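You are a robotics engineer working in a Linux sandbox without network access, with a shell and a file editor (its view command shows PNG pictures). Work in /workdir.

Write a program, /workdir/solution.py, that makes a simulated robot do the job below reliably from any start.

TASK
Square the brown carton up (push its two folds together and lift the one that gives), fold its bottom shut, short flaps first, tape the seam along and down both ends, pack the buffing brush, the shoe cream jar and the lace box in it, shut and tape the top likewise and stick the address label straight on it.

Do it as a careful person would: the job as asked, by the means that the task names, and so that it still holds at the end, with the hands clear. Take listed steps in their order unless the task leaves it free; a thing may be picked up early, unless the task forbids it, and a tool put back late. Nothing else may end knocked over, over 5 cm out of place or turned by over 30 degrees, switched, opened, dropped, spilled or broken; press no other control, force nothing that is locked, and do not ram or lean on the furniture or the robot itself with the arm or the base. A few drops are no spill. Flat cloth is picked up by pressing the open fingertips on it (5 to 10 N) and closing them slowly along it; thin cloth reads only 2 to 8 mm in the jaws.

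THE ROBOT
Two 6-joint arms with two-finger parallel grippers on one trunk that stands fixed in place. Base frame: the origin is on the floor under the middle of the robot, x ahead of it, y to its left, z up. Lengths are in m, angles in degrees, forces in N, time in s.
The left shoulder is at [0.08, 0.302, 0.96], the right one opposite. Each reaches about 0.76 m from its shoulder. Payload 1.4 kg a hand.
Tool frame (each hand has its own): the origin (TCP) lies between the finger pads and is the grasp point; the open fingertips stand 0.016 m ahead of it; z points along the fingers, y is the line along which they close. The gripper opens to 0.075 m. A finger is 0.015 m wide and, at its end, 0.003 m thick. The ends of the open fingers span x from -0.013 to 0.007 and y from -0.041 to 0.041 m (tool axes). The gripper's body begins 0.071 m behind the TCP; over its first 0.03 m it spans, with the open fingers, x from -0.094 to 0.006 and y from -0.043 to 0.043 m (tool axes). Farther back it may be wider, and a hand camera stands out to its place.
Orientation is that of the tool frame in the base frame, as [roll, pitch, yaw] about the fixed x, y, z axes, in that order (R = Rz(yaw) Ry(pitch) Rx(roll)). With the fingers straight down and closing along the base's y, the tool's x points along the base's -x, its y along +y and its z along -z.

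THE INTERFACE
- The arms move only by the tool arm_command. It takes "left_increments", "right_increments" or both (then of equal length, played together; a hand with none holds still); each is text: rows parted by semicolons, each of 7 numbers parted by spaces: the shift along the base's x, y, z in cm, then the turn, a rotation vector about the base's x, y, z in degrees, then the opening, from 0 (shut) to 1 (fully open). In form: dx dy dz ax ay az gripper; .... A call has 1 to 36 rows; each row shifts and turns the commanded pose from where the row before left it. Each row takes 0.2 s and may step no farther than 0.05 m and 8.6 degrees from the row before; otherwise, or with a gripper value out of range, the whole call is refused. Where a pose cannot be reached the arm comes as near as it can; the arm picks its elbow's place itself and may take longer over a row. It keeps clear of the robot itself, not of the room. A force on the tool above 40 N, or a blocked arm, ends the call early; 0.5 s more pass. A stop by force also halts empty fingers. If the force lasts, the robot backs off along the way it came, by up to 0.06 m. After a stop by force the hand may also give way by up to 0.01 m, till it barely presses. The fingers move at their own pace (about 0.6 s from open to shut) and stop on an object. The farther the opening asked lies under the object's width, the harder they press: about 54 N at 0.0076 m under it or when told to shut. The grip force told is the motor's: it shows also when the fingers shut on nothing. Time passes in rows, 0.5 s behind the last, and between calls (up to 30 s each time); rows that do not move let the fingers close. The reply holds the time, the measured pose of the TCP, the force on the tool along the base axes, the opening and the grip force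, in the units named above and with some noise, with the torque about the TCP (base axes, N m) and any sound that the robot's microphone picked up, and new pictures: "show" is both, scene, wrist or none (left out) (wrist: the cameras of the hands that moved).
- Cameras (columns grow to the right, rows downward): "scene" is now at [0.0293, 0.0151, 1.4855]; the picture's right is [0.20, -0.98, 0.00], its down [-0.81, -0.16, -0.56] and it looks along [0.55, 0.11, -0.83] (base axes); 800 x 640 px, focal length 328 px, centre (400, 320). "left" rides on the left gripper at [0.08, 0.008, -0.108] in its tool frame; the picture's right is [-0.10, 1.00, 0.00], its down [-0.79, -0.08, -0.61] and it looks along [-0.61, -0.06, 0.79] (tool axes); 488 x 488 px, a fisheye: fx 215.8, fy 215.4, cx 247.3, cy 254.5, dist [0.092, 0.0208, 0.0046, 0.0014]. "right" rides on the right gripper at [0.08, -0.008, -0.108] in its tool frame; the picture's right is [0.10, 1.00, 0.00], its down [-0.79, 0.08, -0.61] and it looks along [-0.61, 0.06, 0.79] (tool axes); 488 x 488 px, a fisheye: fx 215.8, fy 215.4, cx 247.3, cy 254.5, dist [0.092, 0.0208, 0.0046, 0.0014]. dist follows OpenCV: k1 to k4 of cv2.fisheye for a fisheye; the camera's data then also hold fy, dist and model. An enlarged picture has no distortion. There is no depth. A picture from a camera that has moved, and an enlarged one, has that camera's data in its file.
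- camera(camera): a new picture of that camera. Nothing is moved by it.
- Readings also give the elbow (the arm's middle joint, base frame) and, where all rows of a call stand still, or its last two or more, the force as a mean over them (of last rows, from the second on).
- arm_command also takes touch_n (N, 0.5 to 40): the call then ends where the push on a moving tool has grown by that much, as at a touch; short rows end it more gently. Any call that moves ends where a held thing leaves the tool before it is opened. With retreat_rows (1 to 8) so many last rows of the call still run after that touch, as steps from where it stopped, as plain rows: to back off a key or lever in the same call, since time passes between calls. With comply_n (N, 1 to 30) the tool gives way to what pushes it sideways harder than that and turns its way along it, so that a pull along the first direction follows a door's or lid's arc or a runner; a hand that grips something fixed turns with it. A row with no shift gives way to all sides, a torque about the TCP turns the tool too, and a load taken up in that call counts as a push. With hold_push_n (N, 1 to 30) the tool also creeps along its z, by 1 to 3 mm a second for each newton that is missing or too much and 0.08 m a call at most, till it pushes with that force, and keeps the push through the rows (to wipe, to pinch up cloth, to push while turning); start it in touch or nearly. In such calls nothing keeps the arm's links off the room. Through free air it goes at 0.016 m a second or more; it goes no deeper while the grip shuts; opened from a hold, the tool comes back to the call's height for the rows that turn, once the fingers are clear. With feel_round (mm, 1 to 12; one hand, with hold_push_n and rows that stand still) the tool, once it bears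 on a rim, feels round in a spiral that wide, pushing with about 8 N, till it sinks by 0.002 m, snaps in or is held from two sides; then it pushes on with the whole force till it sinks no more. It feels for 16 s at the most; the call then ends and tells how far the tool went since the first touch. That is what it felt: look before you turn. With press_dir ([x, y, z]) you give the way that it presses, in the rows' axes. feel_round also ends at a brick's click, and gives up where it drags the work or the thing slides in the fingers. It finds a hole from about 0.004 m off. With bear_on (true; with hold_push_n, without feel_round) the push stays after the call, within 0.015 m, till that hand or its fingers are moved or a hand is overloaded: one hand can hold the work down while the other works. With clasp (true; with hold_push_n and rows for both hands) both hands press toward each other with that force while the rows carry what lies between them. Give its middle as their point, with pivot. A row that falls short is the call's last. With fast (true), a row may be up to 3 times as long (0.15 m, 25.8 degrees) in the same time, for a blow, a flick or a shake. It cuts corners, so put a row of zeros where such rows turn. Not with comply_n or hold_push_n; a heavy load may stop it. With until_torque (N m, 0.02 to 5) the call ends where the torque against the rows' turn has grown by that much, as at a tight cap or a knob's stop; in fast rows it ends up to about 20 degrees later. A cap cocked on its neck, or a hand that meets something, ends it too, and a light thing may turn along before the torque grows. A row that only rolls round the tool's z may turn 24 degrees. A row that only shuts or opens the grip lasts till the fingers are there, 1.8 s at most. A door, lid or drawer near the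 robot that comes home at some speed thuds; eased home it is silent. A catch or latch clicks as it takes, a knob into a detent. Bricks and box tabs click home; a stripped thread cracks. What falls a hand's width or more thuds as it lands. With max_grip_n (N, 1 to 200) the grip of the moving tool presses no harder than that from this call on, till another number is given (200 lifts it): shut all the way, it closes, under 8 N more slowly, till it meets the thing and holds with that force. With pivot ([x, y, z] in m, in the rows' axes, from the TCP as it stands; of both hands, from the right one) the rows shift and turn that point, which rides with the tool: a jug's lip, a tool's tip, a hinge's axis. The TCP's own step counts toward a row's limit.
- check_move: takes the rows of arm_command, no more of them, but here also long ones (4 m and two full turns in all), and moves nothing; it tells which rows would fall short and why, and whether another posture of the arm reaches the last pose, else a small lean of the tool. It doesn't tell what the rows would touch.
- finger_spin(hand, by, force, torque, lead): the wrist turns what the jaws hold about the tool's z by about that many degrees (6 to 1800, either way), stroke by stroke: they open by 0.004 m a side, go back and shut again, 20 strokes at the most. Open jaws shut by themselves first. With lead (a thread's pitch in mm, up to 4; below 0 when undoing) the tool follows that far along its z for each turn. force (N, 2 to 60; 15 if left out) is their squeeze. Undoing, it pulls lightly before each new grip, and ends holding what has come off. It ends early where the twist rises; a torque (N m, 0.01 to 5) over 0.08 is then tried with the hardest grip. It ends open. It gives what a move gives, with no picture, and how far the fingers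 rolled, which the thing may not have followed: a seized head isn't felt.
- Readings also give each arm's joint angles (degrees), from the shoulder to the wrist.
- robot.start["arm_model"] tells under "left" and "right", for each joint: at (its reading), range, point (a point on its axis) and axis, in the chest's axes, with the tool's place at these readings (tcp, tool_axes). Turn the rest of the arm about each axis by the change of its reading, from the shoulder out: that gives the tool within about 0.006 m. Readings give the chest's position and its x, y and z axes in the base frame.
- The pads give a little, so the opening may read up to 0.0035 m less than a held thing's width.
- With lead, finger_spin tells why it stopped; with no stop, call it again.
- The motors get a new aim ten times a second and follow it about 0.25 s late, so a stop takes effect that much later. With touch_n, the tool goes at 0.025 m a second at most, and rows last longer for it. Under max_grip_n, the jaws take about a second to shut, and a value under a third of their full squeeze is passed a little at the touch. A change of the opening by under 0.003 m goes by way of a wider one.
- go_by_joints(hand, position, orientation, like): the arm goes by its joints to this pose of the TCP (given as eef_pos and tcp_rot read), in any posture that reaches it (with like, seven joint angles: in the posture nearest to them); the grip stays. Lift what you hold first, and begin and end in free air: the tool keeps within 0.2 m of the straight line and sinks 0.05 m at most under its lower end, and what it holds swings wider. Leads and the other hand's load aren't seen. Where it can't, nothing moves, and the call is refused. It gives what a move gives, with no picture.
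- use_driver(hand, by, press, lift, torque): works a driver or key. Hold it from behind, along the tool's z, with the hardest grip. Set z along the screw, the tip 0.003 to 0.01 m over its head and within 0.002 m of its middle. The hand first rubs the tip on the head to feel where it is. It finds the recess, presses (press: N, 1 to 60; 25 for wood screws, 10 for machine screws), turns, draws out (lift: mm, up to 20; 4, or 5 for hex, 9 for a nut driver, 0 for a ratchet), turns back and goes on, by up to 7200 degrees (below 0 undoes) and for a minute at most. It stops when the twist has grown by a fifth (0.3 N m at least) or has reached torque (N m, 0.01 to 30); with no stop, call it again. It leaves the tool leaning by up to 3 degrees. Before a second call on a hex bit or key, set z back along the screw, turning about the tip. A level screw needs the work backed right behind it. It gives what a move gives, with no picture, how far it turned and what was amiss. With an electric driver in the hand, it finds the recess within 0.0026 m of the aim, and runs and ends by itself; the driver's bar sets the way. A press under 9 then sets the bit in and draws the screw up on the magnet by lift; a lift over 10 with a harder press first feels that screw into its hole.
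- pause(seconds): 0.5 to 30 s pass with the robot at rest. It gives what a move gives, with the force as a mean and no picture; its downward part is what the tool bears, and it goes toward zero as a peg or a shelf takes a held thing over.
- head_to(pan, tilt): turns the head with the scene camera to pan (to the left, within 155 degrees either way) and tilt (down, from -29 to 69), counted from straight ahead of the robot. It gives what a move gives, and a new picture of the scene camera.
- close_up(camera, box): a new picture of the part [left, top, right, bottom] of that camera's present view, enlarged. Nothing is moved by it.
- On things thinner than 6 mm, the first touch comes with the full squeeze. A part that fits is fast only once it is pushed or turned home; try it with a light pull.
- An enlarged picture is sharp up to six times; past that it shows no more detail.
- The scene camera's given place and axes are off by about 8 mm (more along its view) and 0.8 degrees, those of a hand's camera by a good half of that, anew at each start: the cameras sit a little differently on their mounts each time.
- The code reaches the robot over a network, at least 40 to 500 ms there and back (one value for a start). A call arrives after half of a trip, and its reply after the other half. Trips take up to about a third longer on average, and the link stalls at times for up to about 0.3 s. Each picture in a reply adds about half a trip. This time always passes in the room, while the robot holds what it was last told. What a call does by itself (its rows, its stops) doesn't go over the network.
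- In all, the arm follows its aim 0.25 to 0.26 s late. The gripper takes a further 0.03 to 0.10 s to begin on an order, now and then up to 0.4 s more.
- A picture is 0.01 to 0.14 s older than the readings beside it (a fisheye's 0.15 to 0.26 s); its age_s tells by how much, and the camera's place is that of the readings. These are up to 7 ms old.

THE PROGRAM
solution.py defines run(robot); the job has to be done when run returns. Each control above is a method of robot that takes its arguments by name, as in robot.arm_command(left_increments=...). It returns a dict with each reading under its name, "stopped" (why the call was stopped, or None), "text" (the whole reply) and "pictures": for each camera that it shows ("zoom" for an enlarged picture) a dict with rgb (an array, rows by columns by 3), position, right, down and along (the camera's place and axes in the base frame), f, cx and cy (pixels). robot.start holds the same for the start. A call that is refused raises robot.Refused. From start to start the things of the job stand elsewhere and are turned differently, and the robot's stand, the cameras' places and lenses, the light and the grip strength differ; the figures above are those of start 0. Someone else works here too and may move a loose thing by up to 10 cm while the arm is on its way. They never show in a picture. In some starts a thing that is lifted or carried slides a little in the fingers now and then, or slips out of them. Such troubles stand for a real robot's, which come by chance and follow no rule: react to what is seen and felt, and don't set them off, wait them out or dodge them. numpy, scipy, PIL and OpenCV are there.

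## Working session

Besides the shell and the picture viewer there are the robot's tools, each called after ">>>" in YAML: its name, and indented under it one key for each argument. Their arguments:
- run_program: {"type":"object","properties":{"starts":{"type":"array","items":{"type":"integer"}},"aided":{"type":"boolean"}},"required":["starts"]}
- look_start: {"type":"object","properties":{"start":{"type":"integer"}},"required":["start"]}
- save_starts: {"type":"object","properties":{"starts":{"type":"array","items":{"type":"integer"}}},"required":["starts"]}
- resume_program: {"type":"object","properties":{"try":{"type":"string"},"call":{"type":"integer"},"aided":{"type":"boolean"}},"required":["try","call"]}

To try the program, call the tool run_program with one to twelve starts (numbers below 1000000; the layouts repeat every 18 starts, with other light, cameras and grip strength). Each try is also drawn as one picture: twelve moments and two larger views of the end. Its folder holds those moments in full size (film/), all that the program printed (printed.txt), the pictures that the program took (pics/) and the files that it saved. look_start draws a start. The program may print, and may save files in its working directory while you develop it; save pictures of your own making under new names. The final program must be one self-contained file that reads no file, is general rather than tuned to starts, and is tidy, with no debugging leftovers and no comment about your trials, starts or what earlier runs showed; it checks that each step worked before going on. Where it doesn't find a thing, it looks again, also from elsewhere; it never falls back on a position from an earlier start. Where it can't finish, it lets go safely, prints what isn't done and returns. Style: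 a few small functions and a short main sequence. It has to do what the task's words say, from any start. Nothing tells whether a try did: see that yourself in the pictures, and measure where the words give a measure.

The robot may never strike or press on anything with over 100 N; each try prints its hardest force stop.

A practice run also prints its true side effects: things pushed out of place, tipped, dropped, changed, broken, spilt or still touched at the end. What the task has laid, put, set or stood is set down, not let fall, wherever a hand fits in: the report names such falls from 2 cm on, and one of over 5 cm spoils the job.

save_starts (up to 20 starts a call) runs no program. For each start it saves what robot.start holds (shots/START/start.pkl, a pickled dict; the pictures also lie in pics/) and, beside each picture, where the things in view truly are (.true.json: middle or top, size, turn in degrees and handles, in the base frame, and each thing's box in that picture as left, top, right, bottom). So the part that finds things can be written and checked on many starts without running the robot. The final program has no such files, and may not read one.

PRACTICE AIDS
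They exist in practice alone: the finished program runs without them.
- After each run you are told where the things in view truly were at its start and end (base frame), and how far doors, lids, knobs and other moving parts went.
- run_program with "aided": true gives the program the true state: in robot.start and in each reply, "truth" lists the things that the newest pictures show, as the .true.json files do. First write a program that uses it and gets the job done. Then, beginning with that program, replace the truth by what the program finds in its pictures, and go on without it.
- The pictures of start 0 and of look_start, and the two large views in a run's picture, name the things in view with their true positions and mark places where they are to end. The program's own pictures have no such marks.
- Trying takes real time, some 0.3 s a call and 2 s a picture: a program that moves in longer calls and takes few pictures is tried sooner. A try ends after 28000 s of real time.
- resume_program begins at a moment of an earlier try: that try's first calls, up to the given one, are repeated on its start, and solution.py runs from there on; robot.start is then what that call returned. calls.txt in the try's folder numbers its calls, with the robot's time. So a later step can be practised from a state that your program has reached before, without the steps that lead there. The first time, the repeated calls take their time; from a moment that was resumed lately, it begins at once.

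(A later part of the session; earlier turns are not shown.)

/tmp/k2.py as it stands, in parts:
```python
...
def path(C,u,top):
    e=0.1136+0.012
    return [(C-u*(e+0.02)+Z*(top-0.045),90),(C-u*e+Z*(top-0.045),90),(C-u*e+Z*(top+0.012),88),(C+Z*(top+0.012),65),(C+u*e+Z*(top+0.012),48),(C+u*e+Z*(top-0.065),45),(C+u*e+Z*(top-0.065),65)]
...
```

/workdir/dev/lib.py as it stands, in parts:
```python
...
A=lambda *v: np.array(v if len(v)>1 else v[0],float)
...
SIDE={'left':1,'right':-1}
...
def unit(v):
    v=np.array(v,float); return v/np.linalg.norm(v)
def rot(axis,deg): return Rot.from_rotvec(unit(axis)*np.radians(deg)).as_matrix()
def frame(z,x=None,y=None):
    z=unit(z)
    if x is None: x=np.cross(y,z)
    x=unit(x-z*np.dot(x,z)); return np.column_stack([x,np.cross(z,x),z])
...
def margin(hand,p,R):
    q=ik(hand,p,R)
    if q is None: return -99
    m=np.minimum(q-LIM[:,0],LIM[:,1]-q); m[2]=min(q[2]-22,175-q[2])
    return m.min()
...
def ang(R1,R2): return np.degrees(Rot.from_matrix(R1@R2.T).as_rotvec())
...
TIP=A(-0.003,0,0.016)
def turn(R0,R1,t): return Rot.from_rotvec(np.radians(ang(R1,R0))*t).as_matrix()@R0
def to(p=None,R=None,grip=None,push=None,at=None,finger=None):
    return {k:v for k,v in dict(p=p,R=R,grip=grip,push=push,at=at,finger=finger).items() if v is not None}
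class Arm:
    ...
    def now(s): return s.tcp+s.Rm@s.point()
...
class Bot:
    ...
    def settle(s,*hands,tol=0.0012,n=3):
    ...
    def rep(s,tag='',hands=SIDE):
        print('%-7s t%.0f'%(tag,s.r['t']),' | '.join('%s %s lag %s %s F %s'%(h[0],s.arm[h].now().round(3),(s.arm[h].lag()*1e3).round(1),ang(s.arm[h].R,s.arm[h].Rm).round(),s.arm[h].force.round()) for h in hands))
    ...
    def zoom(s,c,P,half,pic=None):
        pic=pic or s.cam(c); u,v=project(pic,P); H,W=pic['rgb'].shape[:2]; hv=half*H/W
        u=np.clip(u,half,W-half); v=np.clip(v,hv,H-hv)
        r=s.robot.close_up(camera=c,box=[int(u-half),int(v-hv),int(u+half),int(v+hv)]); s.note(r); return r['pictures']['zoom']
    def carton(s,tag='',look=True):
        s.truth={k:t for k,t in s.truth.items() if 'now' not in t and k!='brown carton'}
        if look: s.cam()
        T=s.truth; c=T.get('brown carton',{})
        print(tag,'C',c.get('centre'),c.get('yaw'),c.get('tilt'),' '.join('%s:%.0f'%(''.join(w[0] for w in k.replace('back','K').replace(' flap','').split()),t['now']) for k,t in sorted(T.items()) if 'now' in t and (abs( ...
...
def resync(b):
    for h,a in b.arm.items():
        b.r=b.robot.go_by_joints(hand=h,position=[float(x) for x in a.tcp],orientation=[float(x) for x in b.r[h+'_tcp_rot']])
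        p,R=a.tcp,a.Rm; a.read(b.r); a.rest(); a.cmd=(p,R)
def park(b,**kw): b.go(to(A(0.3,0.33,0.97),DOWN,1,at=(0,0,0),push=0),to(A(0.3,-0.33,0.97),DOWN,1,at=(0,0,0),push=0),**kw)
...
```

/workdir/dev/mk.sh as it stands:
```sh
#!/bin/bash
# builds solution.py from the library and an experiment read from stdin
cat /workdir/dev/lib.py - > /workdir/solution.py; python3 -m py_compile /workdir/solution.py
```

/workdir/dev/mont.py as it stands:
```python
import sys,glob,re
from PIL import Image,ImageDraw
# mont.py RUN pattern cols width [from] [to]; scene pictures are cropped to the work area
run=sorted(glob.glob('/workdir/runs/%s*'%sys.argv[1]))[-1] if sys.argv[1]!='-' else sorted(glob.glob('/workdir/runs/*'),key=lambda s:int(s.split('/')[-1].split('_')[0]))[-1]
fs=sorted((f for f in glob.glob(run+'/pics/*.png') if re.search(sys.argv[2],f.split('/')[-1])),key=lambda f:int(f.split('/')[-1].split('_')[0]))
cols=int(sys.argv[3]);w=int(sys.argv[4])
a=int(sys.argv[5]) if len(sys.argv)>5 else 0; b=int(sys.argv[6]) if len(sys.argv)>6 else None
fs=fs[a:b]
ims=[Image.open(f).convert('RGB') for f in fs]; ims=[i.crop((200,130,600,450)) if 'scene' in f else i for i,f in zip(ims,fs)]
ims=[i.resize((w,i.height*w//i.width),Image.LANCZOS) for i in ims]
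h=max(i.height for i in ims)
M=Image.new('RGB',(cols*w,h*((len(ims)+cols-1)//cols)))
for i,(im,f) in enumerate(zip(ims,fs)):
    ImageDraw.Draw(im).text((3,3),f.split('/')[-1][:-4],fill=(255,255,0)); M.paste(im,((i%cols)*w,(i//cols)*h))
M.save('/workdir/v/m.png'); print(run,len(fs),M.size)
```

```bash
cd /workdir; cat > dev/geo.py <<'E'
import sys; sys.path.insert(0,'/workdir/dev')
from lib import *
def hand_points(grip,skip=0.012):
    P=[]
    for d in np.arange(skip,0.088,0.009):
        for s in(1,-1):
            for x in np.linspace(-0.013-0.68*d,0.007-0.15*d,4):
                for y in (0,min(0.003+0.42*d,0.028)*(1-0.6*abs(x+0.003+0.42*d)/(0.01+0.27*d))): P.append((x,s*(0.0375*grip+y),0.016-d))
    P+=[(x,y,z) for x in np.linspace(-0.094,0.006,6) for y in np.linspace(-0.043,0.043,5) for z in(-0.071,-0.101)]
    P+=[(-0.044+r*np.cos(t),r*np.sin(t),z) for t in np.arange(8)*np.pi/4 for z,r in((-0.12,0.03),(-0.145,0.035),(-0.17,0.045),(-0.2,0.04))]
    return np.array(P)
def dist(P,c,R,half):
    d=abs((P-c)@R)-half; return (np.linalg.norm(np.maximum(d,0),axis=1)+np.minimum(d.max(1),0)).min()
def sphere_dirs(step=12,lo=10):
    for el in np.arange(lo,91,step):
        for az in np.arange(-180,180,step/max(np.cos(np.radians(el)),0.15)):
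            yield el,az
def tool(az,el,roll): return rot(Z,az)@rot(Y,el)@rot(X,roll)@frame(X,-Z)
E
cat > /tmp/k4.py <<'E'
import sys; sys.path.insert(0,'dev')
from geo import *
HP=hand_points(0,0.02)
def boxes(C,zh,ang):
    B=[(A(*C,zh-0.05),np.eye(3),A(0.078,0.113,0.05))] if 0 else []
    for k,(o,d,w) in dict(left=(Y,0.1117,0.072),right=(-Y,0.1117,0.072),near=(-X,0.0765,0.107),far=(X,0.0765,0.107)).items():
        H=A(*C,zh)+o*d; t=np.radians(ang[k]); e=np.cos(t)*Z-o*np.sin(t); n=o*np.cos(t)+Z*np.sin(t); s=np.cross(Z,o)
        B.append((H+e*0.038,np.column_stack([e,n,s]),A(0.038,0.002,w))); B.append((H-Z*0.05,np.column_stack([Z,o,s]),A(0.05,0.002,w+0.004)))
    return B
def ev(h,k,C,zh,R,ths,base):
    o,d=dict(left=(Y,0.1117),right=(-Y,0.1117),near=(-X,0.0765),far=(X,0.0765))[k]; H=A(*C,zh)+o*d; m=99;c=99
    for th in ths:
        an=dict(base); 
        if th=='back': p=H+o*0.005-Z*0.015
        else:
            t=np.radians(th); p=H+(np.cos(t)*Z-o*np.sin(t))*0.06+(o*np.cos(t)+Z*np.sin(t))*0.005; an[k]=th
        tcp=p-R@TIP; m=min(m,margin(h,tcp,R),margin(h,tcp+o*0.02,R) if th==0 else 99)
        if m<5: return m,-99
        P=tcp+HP@R.T; c=min(c,min(dist(P,*B) for B in boxes(C,zh,an))*1000)
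    return m,c
C=(0.41,-0.02)
for h,k,ths,base in (('left','left',['back',0,45],dict(left=0,right=0,near=0,far=0)),('left','left',[90,135],dict(left=0,right=88,near=0,far=0)),
    ('right','right',['back',0,45],dict(left=0,right=0,near=0,far=0)),('right','right',[90,135],dict(left=0,right=88,near=0,far=0)),
    ('right','near',['back',0,45,90],dict(left=88,right=88,near=0,far=43)),('left','far',['back',0,45,90],dict(left=88,right=88,near=0,far=0)),('right','far',['back',0,45,90],dict(left=88,right=88,near=0,far=0)),('left','near',['back',0,45,90],dict(left=88,right=88,near=0,far=43))):
    out=[]
    for el,az in sphere_dirs():
        if abs(az)>130: continue
        for roll in range(-120,121,30):
            R=tool(az,el,roll); r=[ev(h,k,C,zh,R,ths,base) for zh in(0.915,0.84)]; m,c=np.min(r,0)
            out.append((round(min(m,30)+min(c,12)*2),round(m),round(c),int(az),int(el),roll))
    print(h,k,ths,sorted(out)[::-1][:5])
E
time python3 /tmp/k4.py
```

```text
left left ['back', 0, 45] [(54, 42, 12, -64, 34, -60), (54, 41, 13, -64, 34, -90), (54, 36, 13, -78, 34, -60), (54, 35, 16, -63, 22, -60), (54, 35, 15, -78, 34, -90)]
left left [90, 135] [(51, 32, 10, -4, 70, 0), (45, 34, 8, -4, 70, -30), (44, 37, 7, -39, 70, -30), (43, 27, 8, 23, 58, 30), (40, 56, 5, -21, 58, -30)]
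right right ['back', 0, 45] [(54, 39, 13, 66, 34, 60), (54, 38, 13, 66, 34, 90), (54, 37, 13, 66, 34, 120), (54, 33, 15, 80, 34, 90), (54, 33, 12, 80, 34, 60)]
right right [90, 135] [(52, 33, 11, -4, 70, 0), (49, 32, 10, -4, 70, -30), (44, 40, 7, 30, 70, 30), (41, 35, 6, -21, 58, -30), (40, 37, 5, 65, 70, -30)]
right near ['back', 0, 45, 90] [(52, 47, 11, 10, 46, -90), (48, 35, 9, 27, 46, -90), (47, 38, 8, 27, 46, -60), (47, 33, 9, -7, 46, -90), (46, 41, 8, 8, 34, -60)]
left far ['back', 0, 45, 90] [(34, 36, 2, 1, 22, 0), (28, 53, -1, -20, 34, 60), (28, 52, -1, -6, 34, 0), (28, 48, -1, -7, 46, 90), (28, 48, -1, -20, 34, -30)]
right far ['back', 0, 45, 90] [(34, 42, 2, 1, 22, 0), (29, 35, 0, 23, 58, 30), (28, 52, -1, 44, 46, 60), (28, 49, -1, 8, 34, 0), (28, 44, -1, 22, 34, -30)]
left near ['back', 0, 45, 90] [(51, 44, 11, -7, 46, 90), (49, 46, 10, -24, 46, 90), (47, 48, 9, -24, 46, 60), (46, 41, 8, -20, 34, 60), (46, 39, 8, -6, 34, 60)]
real	0m12.636s
user	0m12.551s
sys	0m0.079s
```

```bash
cd /workdir; sed -i '/^for h,k,ths,base/,$d' /tmp/k4.py; cat >> /tmp/k4.py <<'E'
HP=hand_points(0,0.028)
for h,s in(('left',-1),('right',1)):
  for ths in(['back'],[0],[0,45,90]):
    out=[]
    for el in range(0,60,8):
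      for az in range(60,125,8):
        for roll in range(-120,121,15):
            R=tool(s*az,el,roll); r=[ev(h,'far',C,zh,R,ths,dict(left=88,right=88,near=0,far=43 if ths==['back'] else 0)) for zh in(0.917,0.841)]; m,c=np.min(r,0)
            out.append((round(min(m,25)+min(c,8)*2),round(m),round(c),s*az,int(el),roll))
    print(h,ths,sorted(out)[::-1][:6])
E
python3 /tmp/k4.py
```

```text
left ['back'] [(27, 23, 2, -100, 24, -90), (26, 32, 0, -100, 32, -15), (26, 30, 1, -100, 40, 0), (26, 24, 1, -92, 56, 0), (25, 35, 0, -92, 32, -45), (25, 26, 0, -100, 40, -15)]
left [0] [(35, 34, 5, -60, 56, 45), (34, 28, 4, -60, 56, 30), (33, 31, 4, -68, 48, -60), (33, 24, 4, -68, 56, 30), (32, 53, 4, -60, 40, -30), (32, 47, 3, -68, 40, -60)]
left [0, 45, 90] [(35, 34, 5, -60, 56, 45), (34, 28, 4, -60, 56, 30), (33, 31, 4, -68, 48, -60), (33, 24, 4, -68, 56, 30), (32, 53, 3, -60, 40, -30), (32, 38, 3, -60, 48, -45)]
right ['back'] [(27, 29, 1, 84, 56, 60), (27, 27, 1, 92, 48, 60), (27, 26, 1, 92, 56, 0), (26, 30, 0, 100, 32, 15), (26, 28, 1, 100, 40, 0), (26, 27, 0, 92, 48, 75)]
right [0] [(35, 37, 5, 60, 56, -45), (35, 27, 5, 60, 56, 45), (34, 34, 4, 60, 56, -30), (34, 32, 4, 60, 56, -15), (34, 30, 4, 68, 56, -30), (33, 38, 4, 68, 48, 60)]
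right [0, 45, 90] [(35, 37, 5, 60, 56, -45), (35, 27, 5, 60, 56, 45), (34, 34, 4, 60, 56, -30), (34, 32, 4, 60, 56, -15), (34, 30, 4, 68, 56, -30), (33, 38, 4, 68, 48, 60)]
```

```bash
cd /workdir; grep -n "" runs/032_start14/calls.txt | sed -n 70,76p; cat > dev/fl.py <<'E'
def aim(az,el,roll): return rot(Z,az)@rot(Y,el)@rot(X,roll)@frame(X,-Z)
SIDES=dict(left=('left',Y,0.1117,aim(-64,34,-70),aim(-5,70,0)),right=('right',-Y,0.1117,aim(64,34,70),aim(0,70,0)),
           far=('left',X,0.0765,aim(-88,40,-75),aim(-65,45,-60)),near=('right',-X,0.0765,aim(15,46,-85),aim(15,46,-85)))
def stand_pose(b):
    b.carton('look'); T=b.truth; k=[k for k in('left wall','right wall') if k in T]
    p,q=A(T['left wall']['centre']),A(T['right wall']['centre']); d=(p-q)*np.sign(p[1]-q[1]); return (p+q)/2,np.degrees(np.arctan2(-d[0],d[1]))
def fold(b,side,other,most,force,look=False):
    C,yaw=stand_pose(b); F=rot(Z,yaw); zh=C[2]+(0.047 if side in('left','right') else 0.0505)
    h,o,d,R0,R1=SIDES[side]; o=F@o; H=A(*C[:2],zh)+o*d
    g,_,_,S,_=SIDES[other]; B=A(*C[:2],zh-0.012)-o*(d+0.004)
    def step(th,load=1,off=0,up=0):
        t=np.radians(th); e=np.cos(t)*Z-o*np.sin(t); n=o*np.cos(t)+Z*np.sin(t); N=force*load
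        return {h:to(H+e*0.06+n*(0.004+off)+Z*up,F@turn(R0,R1,np.clip((th-30)/60,0,1)),0,at=TIP,push=-n*N*(th<=90)-Z*N*(0.3*max(np.cos(t),0)+(th>90))),
                g:to(B-o*off+Z*up,F@S,0,at=TIP,push=o*N*max(np.cos(t),0))}
    def go(*steps,**kw): b.go(**{k:[s[k] for s in steps] for k in SIDE},**kw)
    go(step(0,0,0.03,0.03),step(0,0,0.012),w=70); b.settle('left','right',n=1); b.rep('by')
    go(step(0,0),step(5),step(15),step(30),v=0.05); b.carton('30'); b.rep()
    go(step(45),step(60),v=0.05); b.carton('60'); b.rep()
    go(*[step(t) for t in np.arange(75,most+1,15)],v=0.05); b.carton('most'); b.rep()
    if look: b.zoom('scene',H,110,b.last)
    go(*[step(t,0) for t in np.arange(most-15,44,-15)],step(30,0,0.012,0.01),v=0.08); go(step(0,0,0.03,0.03)); b.carton('free')
E
(cat dev/fl.py; cat <<'E'
def run(robot):
    b=Bot(robot); resync(b)
    fold(b,'right','left',135,5,True); fold(b,'left','right',135,5,True); park(b)
    fold(b,'far','near',90,7,True); fold(b,'near','far',90,7,True)
    park(b); b.carton('stands')
E
) | dev/mk.sh
```

```text
70:70 114.1 s arm_command
71:71 114.4 s camera
72:72 116.9 s arm_command
73:73 120.0 s arm_command
74:74 120.3 s camera
75:75 124.8 s arm_command
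76:76 125.8 s arm_command
```

>>> resume_program:
  try: "032_start14"
  call: 74
  aided: true

```text
start 14: the program crashed; ended at 163 s after 30 calls; force stops 0; side effects: none; picture: runs/033_start14/film.png
truly, at the start (base frame, m): buffing brush middle [0.392, 0.166, 0.757], turned -3.0 degrees; brown carton inside top [0.372, -0.023, 0.818], turned -85.0 degrees; shoe cream jar middle [0.402, -0.534, 0.76], turned -166.0 degrees; lace box middle [0.396, 0.291, 0.752], turned 132.0 degrees; address label middle [0.518, 0.237, 0.815], turned -98.0 degrees; brown carton back bottom flap middle [0.341, -0.176, 0.751], turned to 0.0 degrees (shut 90.0, open 0.0); brown carton front bottom flap middle [0.328, -0.027, 0.742], turned to 0.0 degrees (shut 90.0, open 0.0); brown carton left bottom flap middle [0.329, 0.009, 0.748], turned to 0.0 degrees (shut 90.0, open 0.0); brown carton back wall middle [0.429, -0.169, 0.751], turned to 178.0 degrees (shut 90.0, open 0.0); brown carton left wall middle [0.413, 0.016, 0.748], turned to 2.0 degrees (shut 90.0, open 0.0); brown carton back top flap middle [0.518, -0.161, 0.751], turned to 0.0 degrees (shut 90.0, open 0.0); brown carton front top flap middle [0.505, -0.012, 0.742], turned to 0.0 degrees (shut 90.0, open 0.0); brown carton left top flap middle [0.498, 0.023, 0.748], turned to 0.0 degrees (shut 90.0, open 0.0); label feeder middle [0.543, 0.233, 0.777], turned -98.0 degrees; red tape gun middle [0.556, -0.381, 0.769], turned 8.0 degrees; leaflet middle [0.736, -0.05, 0.873], turned -89.0 degrees
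truly, at the end (base frame, m): brown carton middle [0.34, -0.02, 0.866], turned -98.0 degrees; buffing brush middle [0.359, 0.426, 0.757], turned -6.0 degrees; brown carton inside top [0.416, -0.03, 0.911], turned -98.0 degrees; shoe cream jar middle [0.401, -0.534, 0.76], turned -166.0 degrees; lace box middle [0.396, 0.291, 0.752], turned 132.0 degrees; address label middle [0.516, 0.245, 0.815], turned -102.0 degrees; brown carton right wall middle [0.4, -0.145, 0.866], turned to 87.4 degrees (shut 90.0, open 0.0); brown carton right bottom flap middle [0.407, -0.109, 0.927], turned to 69.2 degrees (shut 90.0, open 0.0); brown carton right top flap middle [0.4, -0.144, 0.782], turned to -0.0 degrees (shut 90.0, open 0.0); brown carton left wall middle [0.431, 0.077, 0.866], turned to 87.4 degrees (shut 90.0, open 0.0); brown carton front bottom flap middle [0.339, -0.02, 0.955], turned to -1.3 degrees (shut 90.0, open 0.0); brown carton left bottom flap middle [0.425, 0.041, 0.923], turned to 74.7 degrees (shut 90.0, open 0.0); red tape gun middle [0.491, -0.479, 0.769], turned -105.0 degrees; label feeder middle [0.542, 0.239, 0.777], turned -102.0 degrees; brown carton back bottom flap middle [0.491, -0.047, 0.955], turned to -0.2 degrees (shut 90.0, open 0.0); brown carton left top flap middle [0.431, 0.076, 0.782], turned to 0.9 degrees (shut 90.0, open 0.0)
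truly, parts that move: brown carton back bottom flap turns from 90 (shut) to 0 (open) degrees: 0 at the start, -0.2 to 0 on the way, -0.2 at the end; brown carton front bottom flap turns from 90 (shut) to 0 (open) degrees: 0 at the start, -2.2 to 0.3 on the way, -1.3 at the end; brown carton left bottom flap turns from 90 (shut) to 0 (open) degrees: 0 at the start, -0.1 to 133.7 on the way, 74.7 at the end; brown carton back wall turns from 90 (shut) to 0 (open) degrees: 178 at the start, 86.5 to 178 on the way, 92.6 at the end; brown carton left wall turns from 90 (shut) to 0 (open) degrees: 2 at the start, 2 to 93.5 on the way, 87.4 at the end; brown carton back top flap turns from 90 (shut) to 0 (open) degrees: 0 at the start, 0 to 0.5 on the way, 0.5 at the end; brown carton front top flap turns from 90 (shut) to 0 (open) degrees: 0 at the start, 0 to 1.5 on the way, 0.9 at the end; brown carton left top flap turns from 90 (shut) to 0 (open) degrees: 0 at the start, 0 to 0.9 on the way, 0.9 at the end
 0.866] -96.0 90 Kw:93 ft:1 lw:87 rb:126 rw:87
        t136 l [0.419 0.072 0.896] lag [5.1 2.3 4.6] [ 0. -1.  0.] F [-3. -0. -0.] | r [ 0.401 -0.099  0.873] lag [ 5.2 -8.4  0.5] [-1. -1. -0.] F [4. 4. 8.]
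free C [0.335, -0.036, 0.866] -96.0 90 Kw:93 lw:87 rb:69 rw:87
look C [0.335, -0.036, 0.866] -96.0 90 Kw:93 lw:87 rb:69 rw:87
by      t145 l [0.424 0.078 0.97 ] lag [1.1 0.5 3.3] [-0. -0.  0.] F [-2.  0.  1.] | r [ 0.394 -0.173  0.897] lag [ 3.3 -1.5  4. ] [-0. -1.  0.] F [-3. -1. -1.]
30 C [0.335, -0.035, 0.866] -96.0 90 Kw:93 lb:39 lw:87 rb:69 rw:87
        t148 l [0.416 0.039 0.96 ] lag [ 4.2 -2.7  7.1] [-1. -1. -0.] F [-0.  4.  4.] | r [ 0.394 -0.159  0.897] lag [ 4.6 -3.9  4.2] [-0. -0. -0.] F [ 2. -4. -2.]
60 C [0.335, -0.036, 0.866] -96.0 90 Kw:93 lb:71 lw:87 rb:69 rw:87
        t150 l [0.416 0.02  0.94 ] lag [ 1.8 -6.2  7. ] [-1. -1. -0.] F [-5.  6.  3.] | r [ 0.394 -0.159  0.897] lag [ 4.4 -3.5  4.4] [-0. -0. -0.] F [-0. -2. -1.]
most C [0.335, -0.025, 0.868] -97.0 90 Kw:93 fb:-2 ft:2 lb:134 lw:87 rb:69 rw:87
        t154 l [0.413 0.017 0.878] lag [ 5.2  1.3 -4.8] [ 1. -1.  0.] F [ 3. -4.  9.] | r [ 0.395 -0.161  0.896] lag [ 3.8 -2.4  5.4] [ 0. -0.  0.] F [ 1. -0. -1.]
free C [0.34, -0.02, 0.866] -98.0 90 Kw:93 fb:-1 lb:75 lw:87 rb:69 rw:87
look C [0.34, -0.02, 0.866] -98.0 90 fb:-1 lb:75 lw:87 rb:69 rw:87
!! limit left [19. 55. 26. 88. 54.  7.] [0.4695 0.0455 0.9934]
Traceback (most recent call last):
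  File "solution.py", line 202, in run
    fold(b,'far','near',90,7,True); fold(b,'near','far',90,7,True)
    ~~~~^^^^^^^^^^^^^^^^^^^^^^^^^^
  File "solution.py", line 193, in fold
    go(step(0,0,0.03,0.03),step(0,0,0.012),w=70); b.settle('left','right',n=1); b.rep('by')
    ~~^^^^^^^^^^^^^^^^^^^^^^^^^^^^^^^^^^^^^^^^^^
  File "solution.py", line 192, in go
    def go(*steps,**kw): b.go(**{k:[s[k] for s in steps] for k in SIDE},**kw)
                         ~~~~^^^^^^^^^^^^^^^^^^^^^^^^^^^^^^^^^^^^^^^^^^^^^^^^
  File "solution.py", line 110, in go
    rows[h].append(a.row())
                   ~~~~~^^
  File "solution.py", line 78, in row
    if q is None: raise RuntimeError('%s out of reach %s'%(s.hand,s.p))
                  ^^^^^^^^^^^^^^^^^^^^^^^^^^^^^^^^^^^^^^^^^^^^^^^^^^^^^
RuntimeError: left out of reach [0.4879 0.0139 0.9977]
```

```bash
cd /workdir; cat > dev/fl.py <<'E'
def aim(az,el,roll): return rot(Z,az)@rot(Y,el)@rot(X,roll)@frame(X,-Z)
SIDES=dict(left=('left',Y,0.1117,aim(-64,34,-70),aim(-5,70,0)),right=('right',-Y,0.1117,aim(64,34,70),aim(0,70,0)),
           far=('left',X,0.0765,aim(-92,35,-75),aim(-85,40,-60)),near=('right',-X,0.0765,aim(10,46,-80),aim(10,46,-80)))
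def stand_pose(b):
    b.carton('look'); T=b.truth
    p,q=A(T['left wall']['centre']),A(T['right wall']['centre']); d=(p-q)*np.sign(p[1]-q[1]); return (p+q)/2,np.degrees(np.arctan2(-d[0],d[1]))
def fold(b,side,other,most,force,along=0,keep=False):
    C,yaw=stand_pose(b); F=rot(Z,yaw); zh=C[2]+(0.047 if side in('left','right') else 0.0505); C=C+F@Y*along
    h,o,d,R0,R1=SIDES[side]; o=F@o; H=A(*C[:2],zh)+o*d
    g,_,_,S,_=SIDES[other]; B=A(*C[:2],zh-0.012)-o*(d+0.004)
    def step(th,load=1,off=0,up=0):
        t=np.radians(th); e=np.cos(t)*Z-o*np.sin(t); n=o*np.cos(t)+Z*np.sin(t); N=force*load
        return {h:to(H+e*0.06+n*(0.004+off)+Z*up,F@turn(R0,R1,np.clip((th-30)/60,0,1)),0,at=TIP,push=-n*N*(th<=90)-Z*N*(0.3*max(np.cos(t),0)+(th>90))),
                g:to(B-o*off+Z*up,F@S,0,at=TIP,push=o*N*max(np.cos(t),0))}
    def go(*steps,**kw): b.go(**{k:[s[k] for s in steps] for k in SIDE},**kw)
    first=step(0,0,0.025); first={k:dict(w,p=w['p']+F@Y*SIDE[k]*(0.03 if side in('left','right') else 0.1)) for k,w in first.items()}
    go(first,step(0,0,0.012),w=70); b.settle('left','right',n=1); b.rep('by')
    go(step(0,0),step(5),step(15),*[step(t) for t in np.arange(30,most+1,15)],v=0.05); b.carton('most'); b.rep()
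    if keep: return
    go(*[step(t,0) for t in np.arange(most-15,29,-15)],step(15,0,0.012),v=0.08); go(step(0,0,0.02)); b.carton('free')
def slide(b,xy,yaw1,height,force=8,half=0.092):
    C,yaw0=stand_pose(b)
    def step(t,up,N,drag=0):
        F=rot(Z,yaw0+(yaw1-yaw0)*t); c=A(*(C[:2]+(A(xy)-C[:2])*t),height+up); out={}
        for h,s in SIDE.items():
            way=unit(A(*xy,0)-A(*C[:2],0)+np.radians(yaw1-yaw0)*np.cross(Z,F@Y*s*half))
            out[h]=to(c+F@Y*s*half,F@aim(-s*10-yaw1*0.3,66,0),0,at=TIP,push=(way*0.38*drag-Z)*N)
        return out
    def go(*steps,**kw): b.go(**{k:[s[k] for s in steps] for k in SIDE},**kw)
    go(step(0,0.04,0),step(0,0.02,0),w=70); b.settle('left','right',n=1); go(step(0,0,0),step(0,0,force),v=0.05); b.rep('press'); b.carton('press')
    go(*[step(t,0,force,1) for t in np.linspace(0,1,6)],step(1,0,force),v=0.06); b.rep('slid')
    go(step(1,0.05,0)); b.carton('slid')
def hold(b,along=0.07,force=16):
    C,yaw=stand_pose(b); F=rot(Z,yaw); a,l=F@X,F@Y; zh=C[2]+0.0505; H=A(*C[:2],zh)+l*along+a*0.0765; R=F@aim(-90,45,0)
    f=1 if R[:,1]@a>0 else -1
    def step(th,N,off=0,grip=0.6):
        t=np.radians(th); e=np.cos(t)*Z-a*np.sin(t); n=a*np.cos(t)+Z*np.sin(t)
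        return to(H+e*0.056+n*(0.004+off),R,grip,at=TIP,finger=f,push=-Z*N)
    b.go([dict(step(20,0,0.015),p=step(20,0,0.015)['p']+l*0.07),step(20,0,0.01)],w=70); b.settle('left',n=1); b.rep('by')
    b.go([step(30,0),step(45,2),step(60,4),step(75,6),step(90,8),step(90,force)],v=0.05); b.carton('held'); b.rep()
    b.go(right=[to(b.R.now()+Z*0.03-a*0.02,push=0),to(b.R.now()+Z*0.06-a*0.04-l*0.12)],v=0.08); b.carton('alone'); b.rep()
    b.zoom('scene',A(*C[:2],zh),90,b.last)
E
(cat dev/fl.py; cat <<'E'
def run(robot):
    b=Bot(robot); resync(b)
    slide(b,(0.445,-0.04),30,0.919)
    park(b)
    fold(b,'far','near',90,7,0.02); fold(b,'near','far',90,7,-0.02,True)
    b.go(to(b.L.p+Z*0.03+X*0.01,push=0)); hold(b)
E
) | dev/mk.sh; tail -1 runs/033_start14/calls.txt
```

```text
104 162.8 s camera
```

>>> resume_program:
  try: "033_start14"
  call: 104
  aided: true

```text
start 14: the program ran to its end; ended at 220 s after 33 calls; force stops 0; side effects: care carton back bottom is still touched; picture: runs/034_start14/film.png
truly, at the start (base frame, m): buffing brush middle [0.392, 0.166, 0.757], turned -3.0 degrees; brown carton inside top [0.372, -0.023, 0.818], turned -85.0 degrees; shoe cream jar middle [0.402, -0.534, 0.76], turned -166.0 degrees; lace box middle [0.396, 0.291, 0.752], turned 132.0 degrees; address label middle [0.518, 0.237, 0.815], turned -98.0 degrees; brown carton back bottom flap middle [0.341, -0.176, 0.751], turned to 0.0 degrees (shut 90.0, open 0.0); brown carton front bottom flap middle [0.328, -0.027, 0.742], turned to 0.0 degrees (shut 90.0, open 0.0); brown carton left bottom flap middle [0.329, 0.009, 0.748], turned to 0.0 degrees (shut 90.0, open 0.0); brown carton back wall middle [0.429, -0.169, 0.751],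 turned to 178.0 degrees (shut 90.0, open 0.0); brown carton left wall middle [0.413, 0.016, 0.748], turned to 2.0 degrees (shut 90.0, open 0.0); brown carton back top flap middle [0.518, -0.161, 0.751], turned to 0.0 degrees (shut 90.0, open 0.0); brown carton front top flap middle [0.505, -0.012, 0.742], turned to 0.0 degrees (shut 90.0, open 0.0); brown carton left top flap middle [0.498, 0.023, 0.748], turned to 0.0 degrees (shut 90.0, open 0.0); label feeder middle [0.543, 0.233, 0.777], turned -98.0 degrees; red tape gun middle [0.556, -0.381, 0.769], turned 8.0 degrees; leaflet middle [0.736, -0.05, 0.873], turned -89.0 degrees
truly, at the end (base frame, m): brown carton middle [0.376, -0.099, 0.866], turned -47.0 degrees; buffing brush middle [0.359, 0.426, 0.757], turned -6.0 degrees; brown carton inside top [0.432, -0.047, 0.911], turned -47.0 degrees; shoe cream jar middle [0.401, -0.534, 0.76], turned -166.0 degrees; lace box middle [0.396, 0.291, 0.752], turned 132.0 degrees; address label middle [0.516, 0.245, 0.815], turned -102.0 degrees; brown carton back bottom flap middle [0.491, 0.001, 0.955], turned to 1.5 degrees (shut 90.0, open 0.0); brown carton back wall middle [0.492, 0.002, 0.866], turned to 92.3 degrees (shut 90.0, open 0.0); brown carton front bottom flap middle [0.377, -0.099, 0.955], turned to 1.4 degrees (shut 90.0, open 0.0); brown carton left bottom flap middle [0.381, 0.005, 0.924], turned to 74.2 degrees (shut 90.0, open 0.0); brown carton right bottom flap middle [0.487, -0.104, 0.927], turned to 69.2 degrees (shut 90.0, open 0.0); brown carton right wall middle [0.51, -0.13, 0.866], turned to 87.7 degrees (shut 90.0, open 0.0); brown carton left wall middle [0.357, 0.033, 0.866], turned to 87.7 degrees (shut 90.0, open 0.0); brown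 carton back top flap middle [0.491, 0.001, 0.778], turned to 1.2 degrees (shut 90.0, open 0.0); brown carton front top flap middle [0.377, -0.099, 0.778], turned to 1.5 degrees (shut 90.0, open 0.0); brown carton right top flap middle [0.51, -0.131, 0.782], turned to -0.0 degrees (shut 90.0, open 0.0)
truly, parts that move: brown carton back bottom flap turns from 90 (shut) to 0 (open) degrees: 0 at the start, -0.2 to 9 on the way, 1.5 at the end; brown carton front bottom flap turns from 90 (shut) to 0 (open) degrees: 0 at the start, -2.2 to 7.8 on the way, 1.4 at the end; brown carton left bottom flap turns from 90 (shut) to 0 (open) degrees: 0 at the start, -0.1 to 133.7 on the way, 74.2 at the end; brown carton back wall turns from 90 (shut) to 0 (open) degrees: 178 at the start, 87.2 to 178 on the way, 92.3 at the end; brown carton left wall turns from 90 (shut) to 0 (open) degrees: 2 at the start, 2 to 92.8 on the way, 87.7 at the end; brown carton back top flap turns from 90 (shut) to 0 (open) degrees: 0 at the start, -2.2 to 1.5 on the way, 1.2 at the end; brown carton front top flap turns from 90 (shut) to 0 (open) degrees: 0 at the start, -5.8 to 6.5 on the way, 1.5 at the end; brown carton left top flap turns from 90 (shut) to 0 (open) degrees: 0 at the start, 0 to 1.2 on the way, 1.2 at the end
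look C [0.34, -0.02, 0.866] -98.0 90 fb:-1 lb:75 lw:87 rb:69 rw:87
press   t171 l [0.428 0.057 0.92 ] lag [ 0.3  0.5 -1.1] [-0. -0.  0.] F [-1.  1. 10.] | r [ 0.401 -0.125  0.912] lag [ 2.1 -0.1  7.4] [ 0. -1. -0.] F [2. 2. 5.]
press C [0.341, -0.02, 0.866] -98.0 90 Kw:93 fb:-1 lb:98 lw:87 rb:99 rw:87
slid    t176 l [0.402 0.038 0.919] lag [-3.2  1.7  0.1] [0. 1. 0.] F [-1.  2.  8.] | r [ 0.479 -0.124  0.904] lag [11.7  4.1 15.5] [ 1. -4.  0.] F [-1.  0.  3.]
slid C [0.364, -0.071, 0.866] -70.0 90 Kw:93 fb:-1 lb:75 lw:87 rb:69 rw:87
look C [0.36, -0.071, 0.866] -72.0 90 fb:-1 lb:75 lw:87 rb:69 rw:87
by      t187 l [ 0.516 -0.005  0.975] lag [0.4 1.6 1.8] [-0. -0.  0.] F [ 3. -1.  1.] | r [ 0.34  -0.059  0.904] lag [ 0.1 -0.4  1. ] [ 0. -0.  0.] F [ 0. -2. -2.]
most C [0.344, -0.087, 0.866] -68.0 90 Kb:9 Kt:-2 Kw:90 fb:-1 ft:6 lb:75 lw:90 rb:70 rw:90
        t191 l [ 0.491 -0.008  0.946] lag [-47.8 -18.3 -25.8] [ 1.  8. -7.] F [ 5.  6. 14.] | r [ 0.339 -0.066  0.892] lag [12.7 10.1 12.6] [ 3. -4. -1.] F [-5. -5.  0.]
free C [0.367, -0.073, 0.866] -69.0 90 Kb:2 Kw:92 fb:-1 lb:74 lw:88 rb:69 rw:88
look C [0.367, -0.073, 0.866] -69.0 90 Kb:2 Kw:92 fb:-1 lb:74 lw:88 rb:69 rw:88
by      t200 l [ 0.533 -0.035  0.904] lag [-0.4  1.7  1. ] [-0. -0.  0.] F [2. 0. 1.] | r [ 0.36  -0.101  0.976] lag [0.5 0.1 0.1] [ 0. -0.  0.] F [-2. -2. -1.]
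most C [0.418, -0.098, 0.866] -53.0 90 Kb:5 Kt:2 Kw:91 fb:1 ft:-6 lb:75 lw:89 rb:69 rw:89
        t204 l [ 0.549 -0.013  0.894] lag [-27.  -24.9  10.2] [-2.  2. -5.] F [ 9.  4. -3.] | r [ 0.414 -0.094  0.909] lag [16.9 20.7 11.7] [ 5. -4.  2.] F [-9. -5. 13.]
look C [0.407, -0.095, 0.865] -64.0 82 Kb:1 Kt:1 Kw:91 fb:2 lb:74 lw:89 rb:69 rw:89
by      t211 l [0.528 0.043 0.992] lag [-20.4 -10.6  -7.3] [-1.  4. -3.] F [ 3.  2. -0.] | r [ 0.39  -0.095  0.87 ] lag [41.  21.7 50.3] [  6. -11.  -1.] F [-3. -2.  2.]
   >> t215 ['stopped in row 13 (left hand): the arm was blocked (hand on something outside); the commanded pose is now the measured one']
held C [0.405, -0.078, 0.859] -51.0 74 Kb:5 Kt:1 Kw:91 fb:4 ft:6 lb:74 lt:1 lw:89 rb:70 rw:89
        t215 l [0.537 0.05  0.981] lag [0. 0. 0.] [0. 0. 0.] F [0. 2. 2.] | r [ 0.374 -0.103  0.861] lag [0. 0. 0.] [0. 0. 0.] F [-1.  0.  1.]
alone C [0.376, -0.099, 0.866] -47.0 90 Kb:2 Kt:1 Kw:92 fb:1 ft:2 lb:74 lw:88 rb:69 rw:88
        t219 l [0.528 0.05  0.975] lag [8.6 0.4 6.3] [-0. -2.  1.] F [-2.  2. -0.] | r [ 0.4   -0.225  0.925] lag [-9.  -3.3 -4. ] [-1.  1.  0.] F [-2.  1. -2.]
```

```bash
cd /workdir; python3 dev/mont.py - 'scene' 4 400 1 9
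```

```text
/workdir/runs/034_start14 8 (1600, 640)
```

View /workdir/v/m.png

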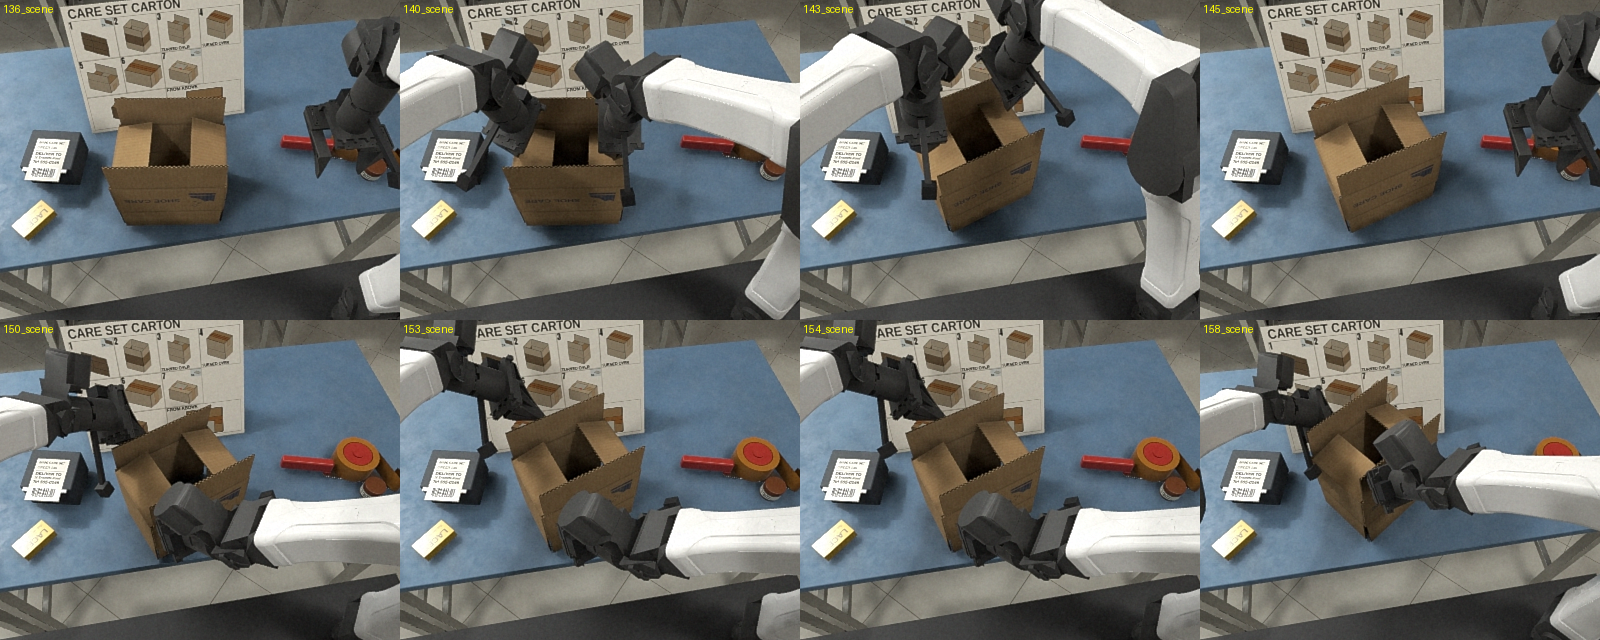

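```bash
cd /workdir; (cat dev/fl.py; cat <<'E'
def run(robot):
    b=Bot(robot); resync(b)
    C,yaw=stand_pose(b); F=rot(Z,yaw); zh=C[2]+0.047
    def step(th,N=0,off=0):
        out={}
        for h,s in SIDE.items():
            o=F@Y*s; t=np.radians(th); e=np.cos(t)*Z-o*np.sin(t); n=o*np.cos(t)+Z*np.sin(t)
            out[h]=to(A(*C[:2],zh)+o*0.1117+e*0.06+n*(0.004+off),F@aim(s*np.interp(th,(120,160),(-5,25)),np.interp(th,(120,160),(70,74)),s*np.interp(th,(120,160),(0,25))),0,at=TIP,push=-n*N)
        return out
    def go(*steps,**kw): b.go(**{k:[s[k] for s in steps] for k in SIDE},**kw)
    go(step(50,0,0.02),step(60),w=70)
    for most,wait in((135,0),(135,0),(135,15),(155,0)):
        go(*[step(t,4) for t in np.linspace(75,most,5)],v=0.06); b.carton('most'); b.rep()
        if wait: robot.pause(seconds=wait); b.carton('waited')
        go(*[step(t) for t in np.linspace(most,55,5)],v=0.08); b.carton('free')
E
) | dev/mk.sh
```

```text
(no output)
```

>>> resume_program:
  try: "033_start14"
  call: 104
  aided: true

```text
start 14: the program ran to its end; ended at 198 s after 22 calls; force stops 0; side effects: care carton right bottom is still touched; picture: runs/035_start14/film.png
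truly, at the start (base frame, m): buffing brush middle [0.392, 0.166, 0.757], turned -3.0 degrees; brown carton inside top [0.372, -0.023, 0.818], turned -85.0 degrees; shoe cream jar middle [0.402, -0.534, 0.76], turned -166.0 degrees; lace box middle [0.396, 0.291, 0.752], turned 132.0 degrees; address label middle [0.518, 0.237, 0.815], turned -98.0 degrees; brown carton back bottom flap middle [0.341, -0.176, 0.751], turned to 0.0 degrees (shut 90.0, open 0.0); brown carton front bottom flap middle [0.328, -0.027, 0.742], turned to 0.0 degrees (shut 90.0, open 0.0); brown carton left bottom flap middle [0.329, 0.009, 0.748], turned to 0.0 degrees (shut 90.0, open 0.0); brown carton back wall middle [0.429, -0.169, 0.751], turned to 178.0 degrees (shut 90.0, open 0.0); brown carton left wall middle [0.413, 0.016, 0.748], turned to 2.0 degrees (shut 90.0, open 0.0); brown carton back top flap middle [0.518, -0.161, 0.751], turned to 0.0 degrees (shut 90.0, open 0.0); brown carton front top flap middle [0.505, -0.012, 0.742], turned to 0.0 degrees (shut 90.0, open 0.0); brown carton left top flap middle [0.498, 0.023, 0.748], turned to 0.0 degrees (shut 90.0, open 0.0); label feeder middle [0.543, 0.233, 0.777], turned -98.0 degrees; red tape gun middle [0.556, -0.381, 0.769], turned 8.0 degrees; leaflet middle [0.736, -0.05, 0.873], turned -89.0 degrees
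truly, at the end (base frame, m): brown carton middle [0.34, -0.02, 0.866], turned -98.0 degrees; buffing brush middle [0.359, 0.426, 0.757], turned -6.0 degrees; brown carton inside top [0.416, -0.031, 0.911], turned -98.0 degrees; shoe cream jar middle [0.401, -0.534, 0.76], turned -166.0 degrees; lace box middle [0.396, 0.291, 0.752], turned 132.0 degrees; address label middle [0.516, 0.245, 0.815], turned -102.0 degrees; brown carton right bottom flap middle [0.407, -0.109, 0.901], turned to 108.0 degrees (shut 90.0, open 0.0); brown carton left bottom flap middle [0.425, 0.041, 0.923], turned to 74.6 degrees (shut 90.0, open 0.0); brown carton right wall middle [0.4, -0.145, 0.866], turned to 87.4 degrees (shut 90.0, open 0.0); brown carton left wall middle [0.431, 0.077, 0.866], turned to 87.4 degrees (shut 90.0, open 0.0); brown carton front bottom flap middle [0.339, -0.02, 0.955], turned to -1.2 degrees (shut 90.0, open 0.0); brown carton back bottom flap middle [0.491, -0.048, 0.955], turned to -0.2 degrees (shut 90.0, open 0.0); brown carton back wall middle [0.491, -0.048, 0.866], turned to 92.6 degrees (shut 90.0, open 0.0); brown carton right top flap middle [0.4, -0.145, 0.782], turned to -0.0 degrees (shut 90.0, open 0.0); brown carton front top flap middle [0.341, -0.02, 0.778], turned to 0.9 degrees (shut 90.0, open 0.0); brown carton back top flap middle [0.491, -0.047, 0.778], turned to 0.6 degrees (shut 90.0, open 0.0)
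truly, parts that move: brown carton back bottom flap turns from 90 (shut) to 0 (open) degrees: 0 at the start, -0.2 to 0 on the way, -0.2 at the end; brown carton front bottom flap turns from 90 (shut) to 0 (open) degrees: 0 at the start, -1.3 to 0 on the way, -1.2 at the end; brown carton left bottom flap turns from 90 (shut) to 0 (open) degrees: 0 at the start, 0 to 74.7 on the way, 74.6 at the end; brown carton back wall turns from 90 (shut) to 0 (open) degrees: 178 at the start, 92.6 to 178 on the way, 92.6 at the end; brown carton left wall turns from 90 (shut) to 0 (open) degrees: 2 at the start, 2 to 87.4 on the way, 87.4 at the end; brown carton back top flap turns from 90 (shut) to 0 (open) degrees: 0 at the start, 0 to 0.6 on the way, 0.6 at the end; brown carton front top flap turns from 90 (shut) to 0 (open) degrees: 0 at the start, 0 to 0.9 on the way, 0.9 at the end; brown carton left top flap turns from 90 (shut) to 0 (open) degrees: 0 at the start, 0 to 0.9 on the way, 0.9 at the end
 approached as far as the arm can: row 1 (row 1: the arm would meet the other arm; short by 0.015 m and 1.0 degrees)']
free C [0.34, -0.02, 0.866] -98.0 90 Kw:93 fb:-1 lb:75 lw:87 rb:69 rw:87
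   >> t172 ['left hand out of reach, approached as far as the arm can: row 1 (row 1: the arm would meet the other arm; short by 0.018 m and 1.0 degrees)', 'right hand out of reach, approached as far as the arm can: row 1 (row 1: the arm would meet the other arm; short by 0.01 m and 1.0 degrees)']
most C [0.34, -0.02, 0.866] -98.0 90 Kw:93 fb:-1 lb:75 lw:87 rb:69 rw:87
        t172 l [0.423 0.04  0.956] lag [0. 0. 0.] [0. 0. 0.] F [ 2. -1.  2.] | r [ 0.406 -0.099  0.938] lag [0. 0. 0.] [0. 0. 0.] F [ 0. -0.  2.]
   >> t174 ['left hand out of reach, approached as far as the arm can: row 1 (row 1: the arm would meet the other arm; short by 0.02 m and 1.0 degrees)']
free C [0.34, -0.02, 0.866] -98.0 90 Kw:93 fb:-1 lb:75 lw:87 rb:82 rw:87
   >> t176 ['left hand out of reach, approached as far as the arm can: row 1 (row 1: the arm would meet the other arm; short by 0.019 m and 1.0 degrees)', 'right hand out of reach, approached as far as the arm can: row 1 (row 1: the arm would meet the other arm; short by 0.006 m and 1.0 degrees)']
most C [0.34, -0.02, 0.866] -98.0 90 Kw:93 fb:-1 lb:75 lw:87 rb:82 rw:87
        t176 l [0.422 0.04  0.954] lag [0. 0. 0.] [0. 0. 0.] F [-1.  2.  0.] | r [ 0.407 -0.096  0.924] lag [0. 0. 0.] [0. 0. 0.] F [ 0. -0.  2.]
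waited C [0.34, -0.02, 0.866] -98.0 90 Kw:93 fb:-1 lb:75 lw:87 rb:83 rw:87
   >> t194 ['left hand out of reach, approached as far as the arm can: row 1 (row 1: the arm would meet the other arm; short by 0.015 m and 1.0 degrees)']
free C [0.34, -0.02, 0.866] -98.0 90 Kw:93 fb:-1 lb:75 lw:87 rb:96 rw:87
   >> t195 ['left hand out of reach, approached as far as the arm can: row 1 (row 1: the arm would meet the other arm; short by 0.019 m and 1.0 degrees)', 'right hand out of reach, approached as far as the arm can: row 1 (row 1: the arm would meet the other arm; short by 0.01 m and 1.0 degrees)']
most C [0.34, -0.02, 0.866] -98.0 90 Kw:93 fb:-1 lb:75 lw:87 rb:96 rw:87
        t195 l [0.422 0.039 0.951] lag [0. 0. 0.] [0. 0. 0.] F [1. 0. 1.] | r [ 0.407 -0.096  0.91 ] lag [0. 0. 0.] [0. 0. 0.] F [-0. -0.  2.]
   >> t197 ['left hand out of reach, approached as far as the arm can: row 1 (row 1: the arm would meet the other arm; short by 0.017 m and 2.0 degrees)']
free C [0.34, -0.02, 0.866] -98.0 90 Kw:93 fb:-1 lb:75 lw:87 rb:108 rw:87
```

```bash
cd /workdir; (cat dev/fl.py; cat <<'E'
def run(robot):
    b=Bot(robot); resync(b)
    C,yaw=stand_pose(b); F=rot(Z,yaw); zh=C[2]+0.047
    def step(th,N=0,off=0):
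        s=1; o=F@Y*s; t=np.radians(th); e=np.cos(t)*Z-o*np.sin(t); n=o*np.cos(t)+Z*np.sin(t)
        return to(A(*C[:2],zh)+o*0.1117+e*0.06+n*(0.004+off),F@aim(s*np.interp(th,(120,160),(-5,35)),np.interp(th,(120,160),(70,70)),s*np.interp(th,(120,160),(0,35))),0,at=TIP,push=-Z*N)
    def go(*steps,**kw): b.go(list(steps),**kw)
    go(step(50,0,0.02),step(60),w=70)
    for most,wait in((135,0),(135,0),(135,15),(155,0),(165,0)):
        go(*[step(t,4) for t in np.linspace(75,most,5)],v=0.06); b.carton('most'); b.rep('',['left'])
        if wait: robot.pause(seconds=wait); b.carton('waited')
        go(*[step(t) for t in np.linspace(most,55,5)],v=0.08); b.carton('free')
E
) | dev/mk.sh
```

```text
(no output)
```

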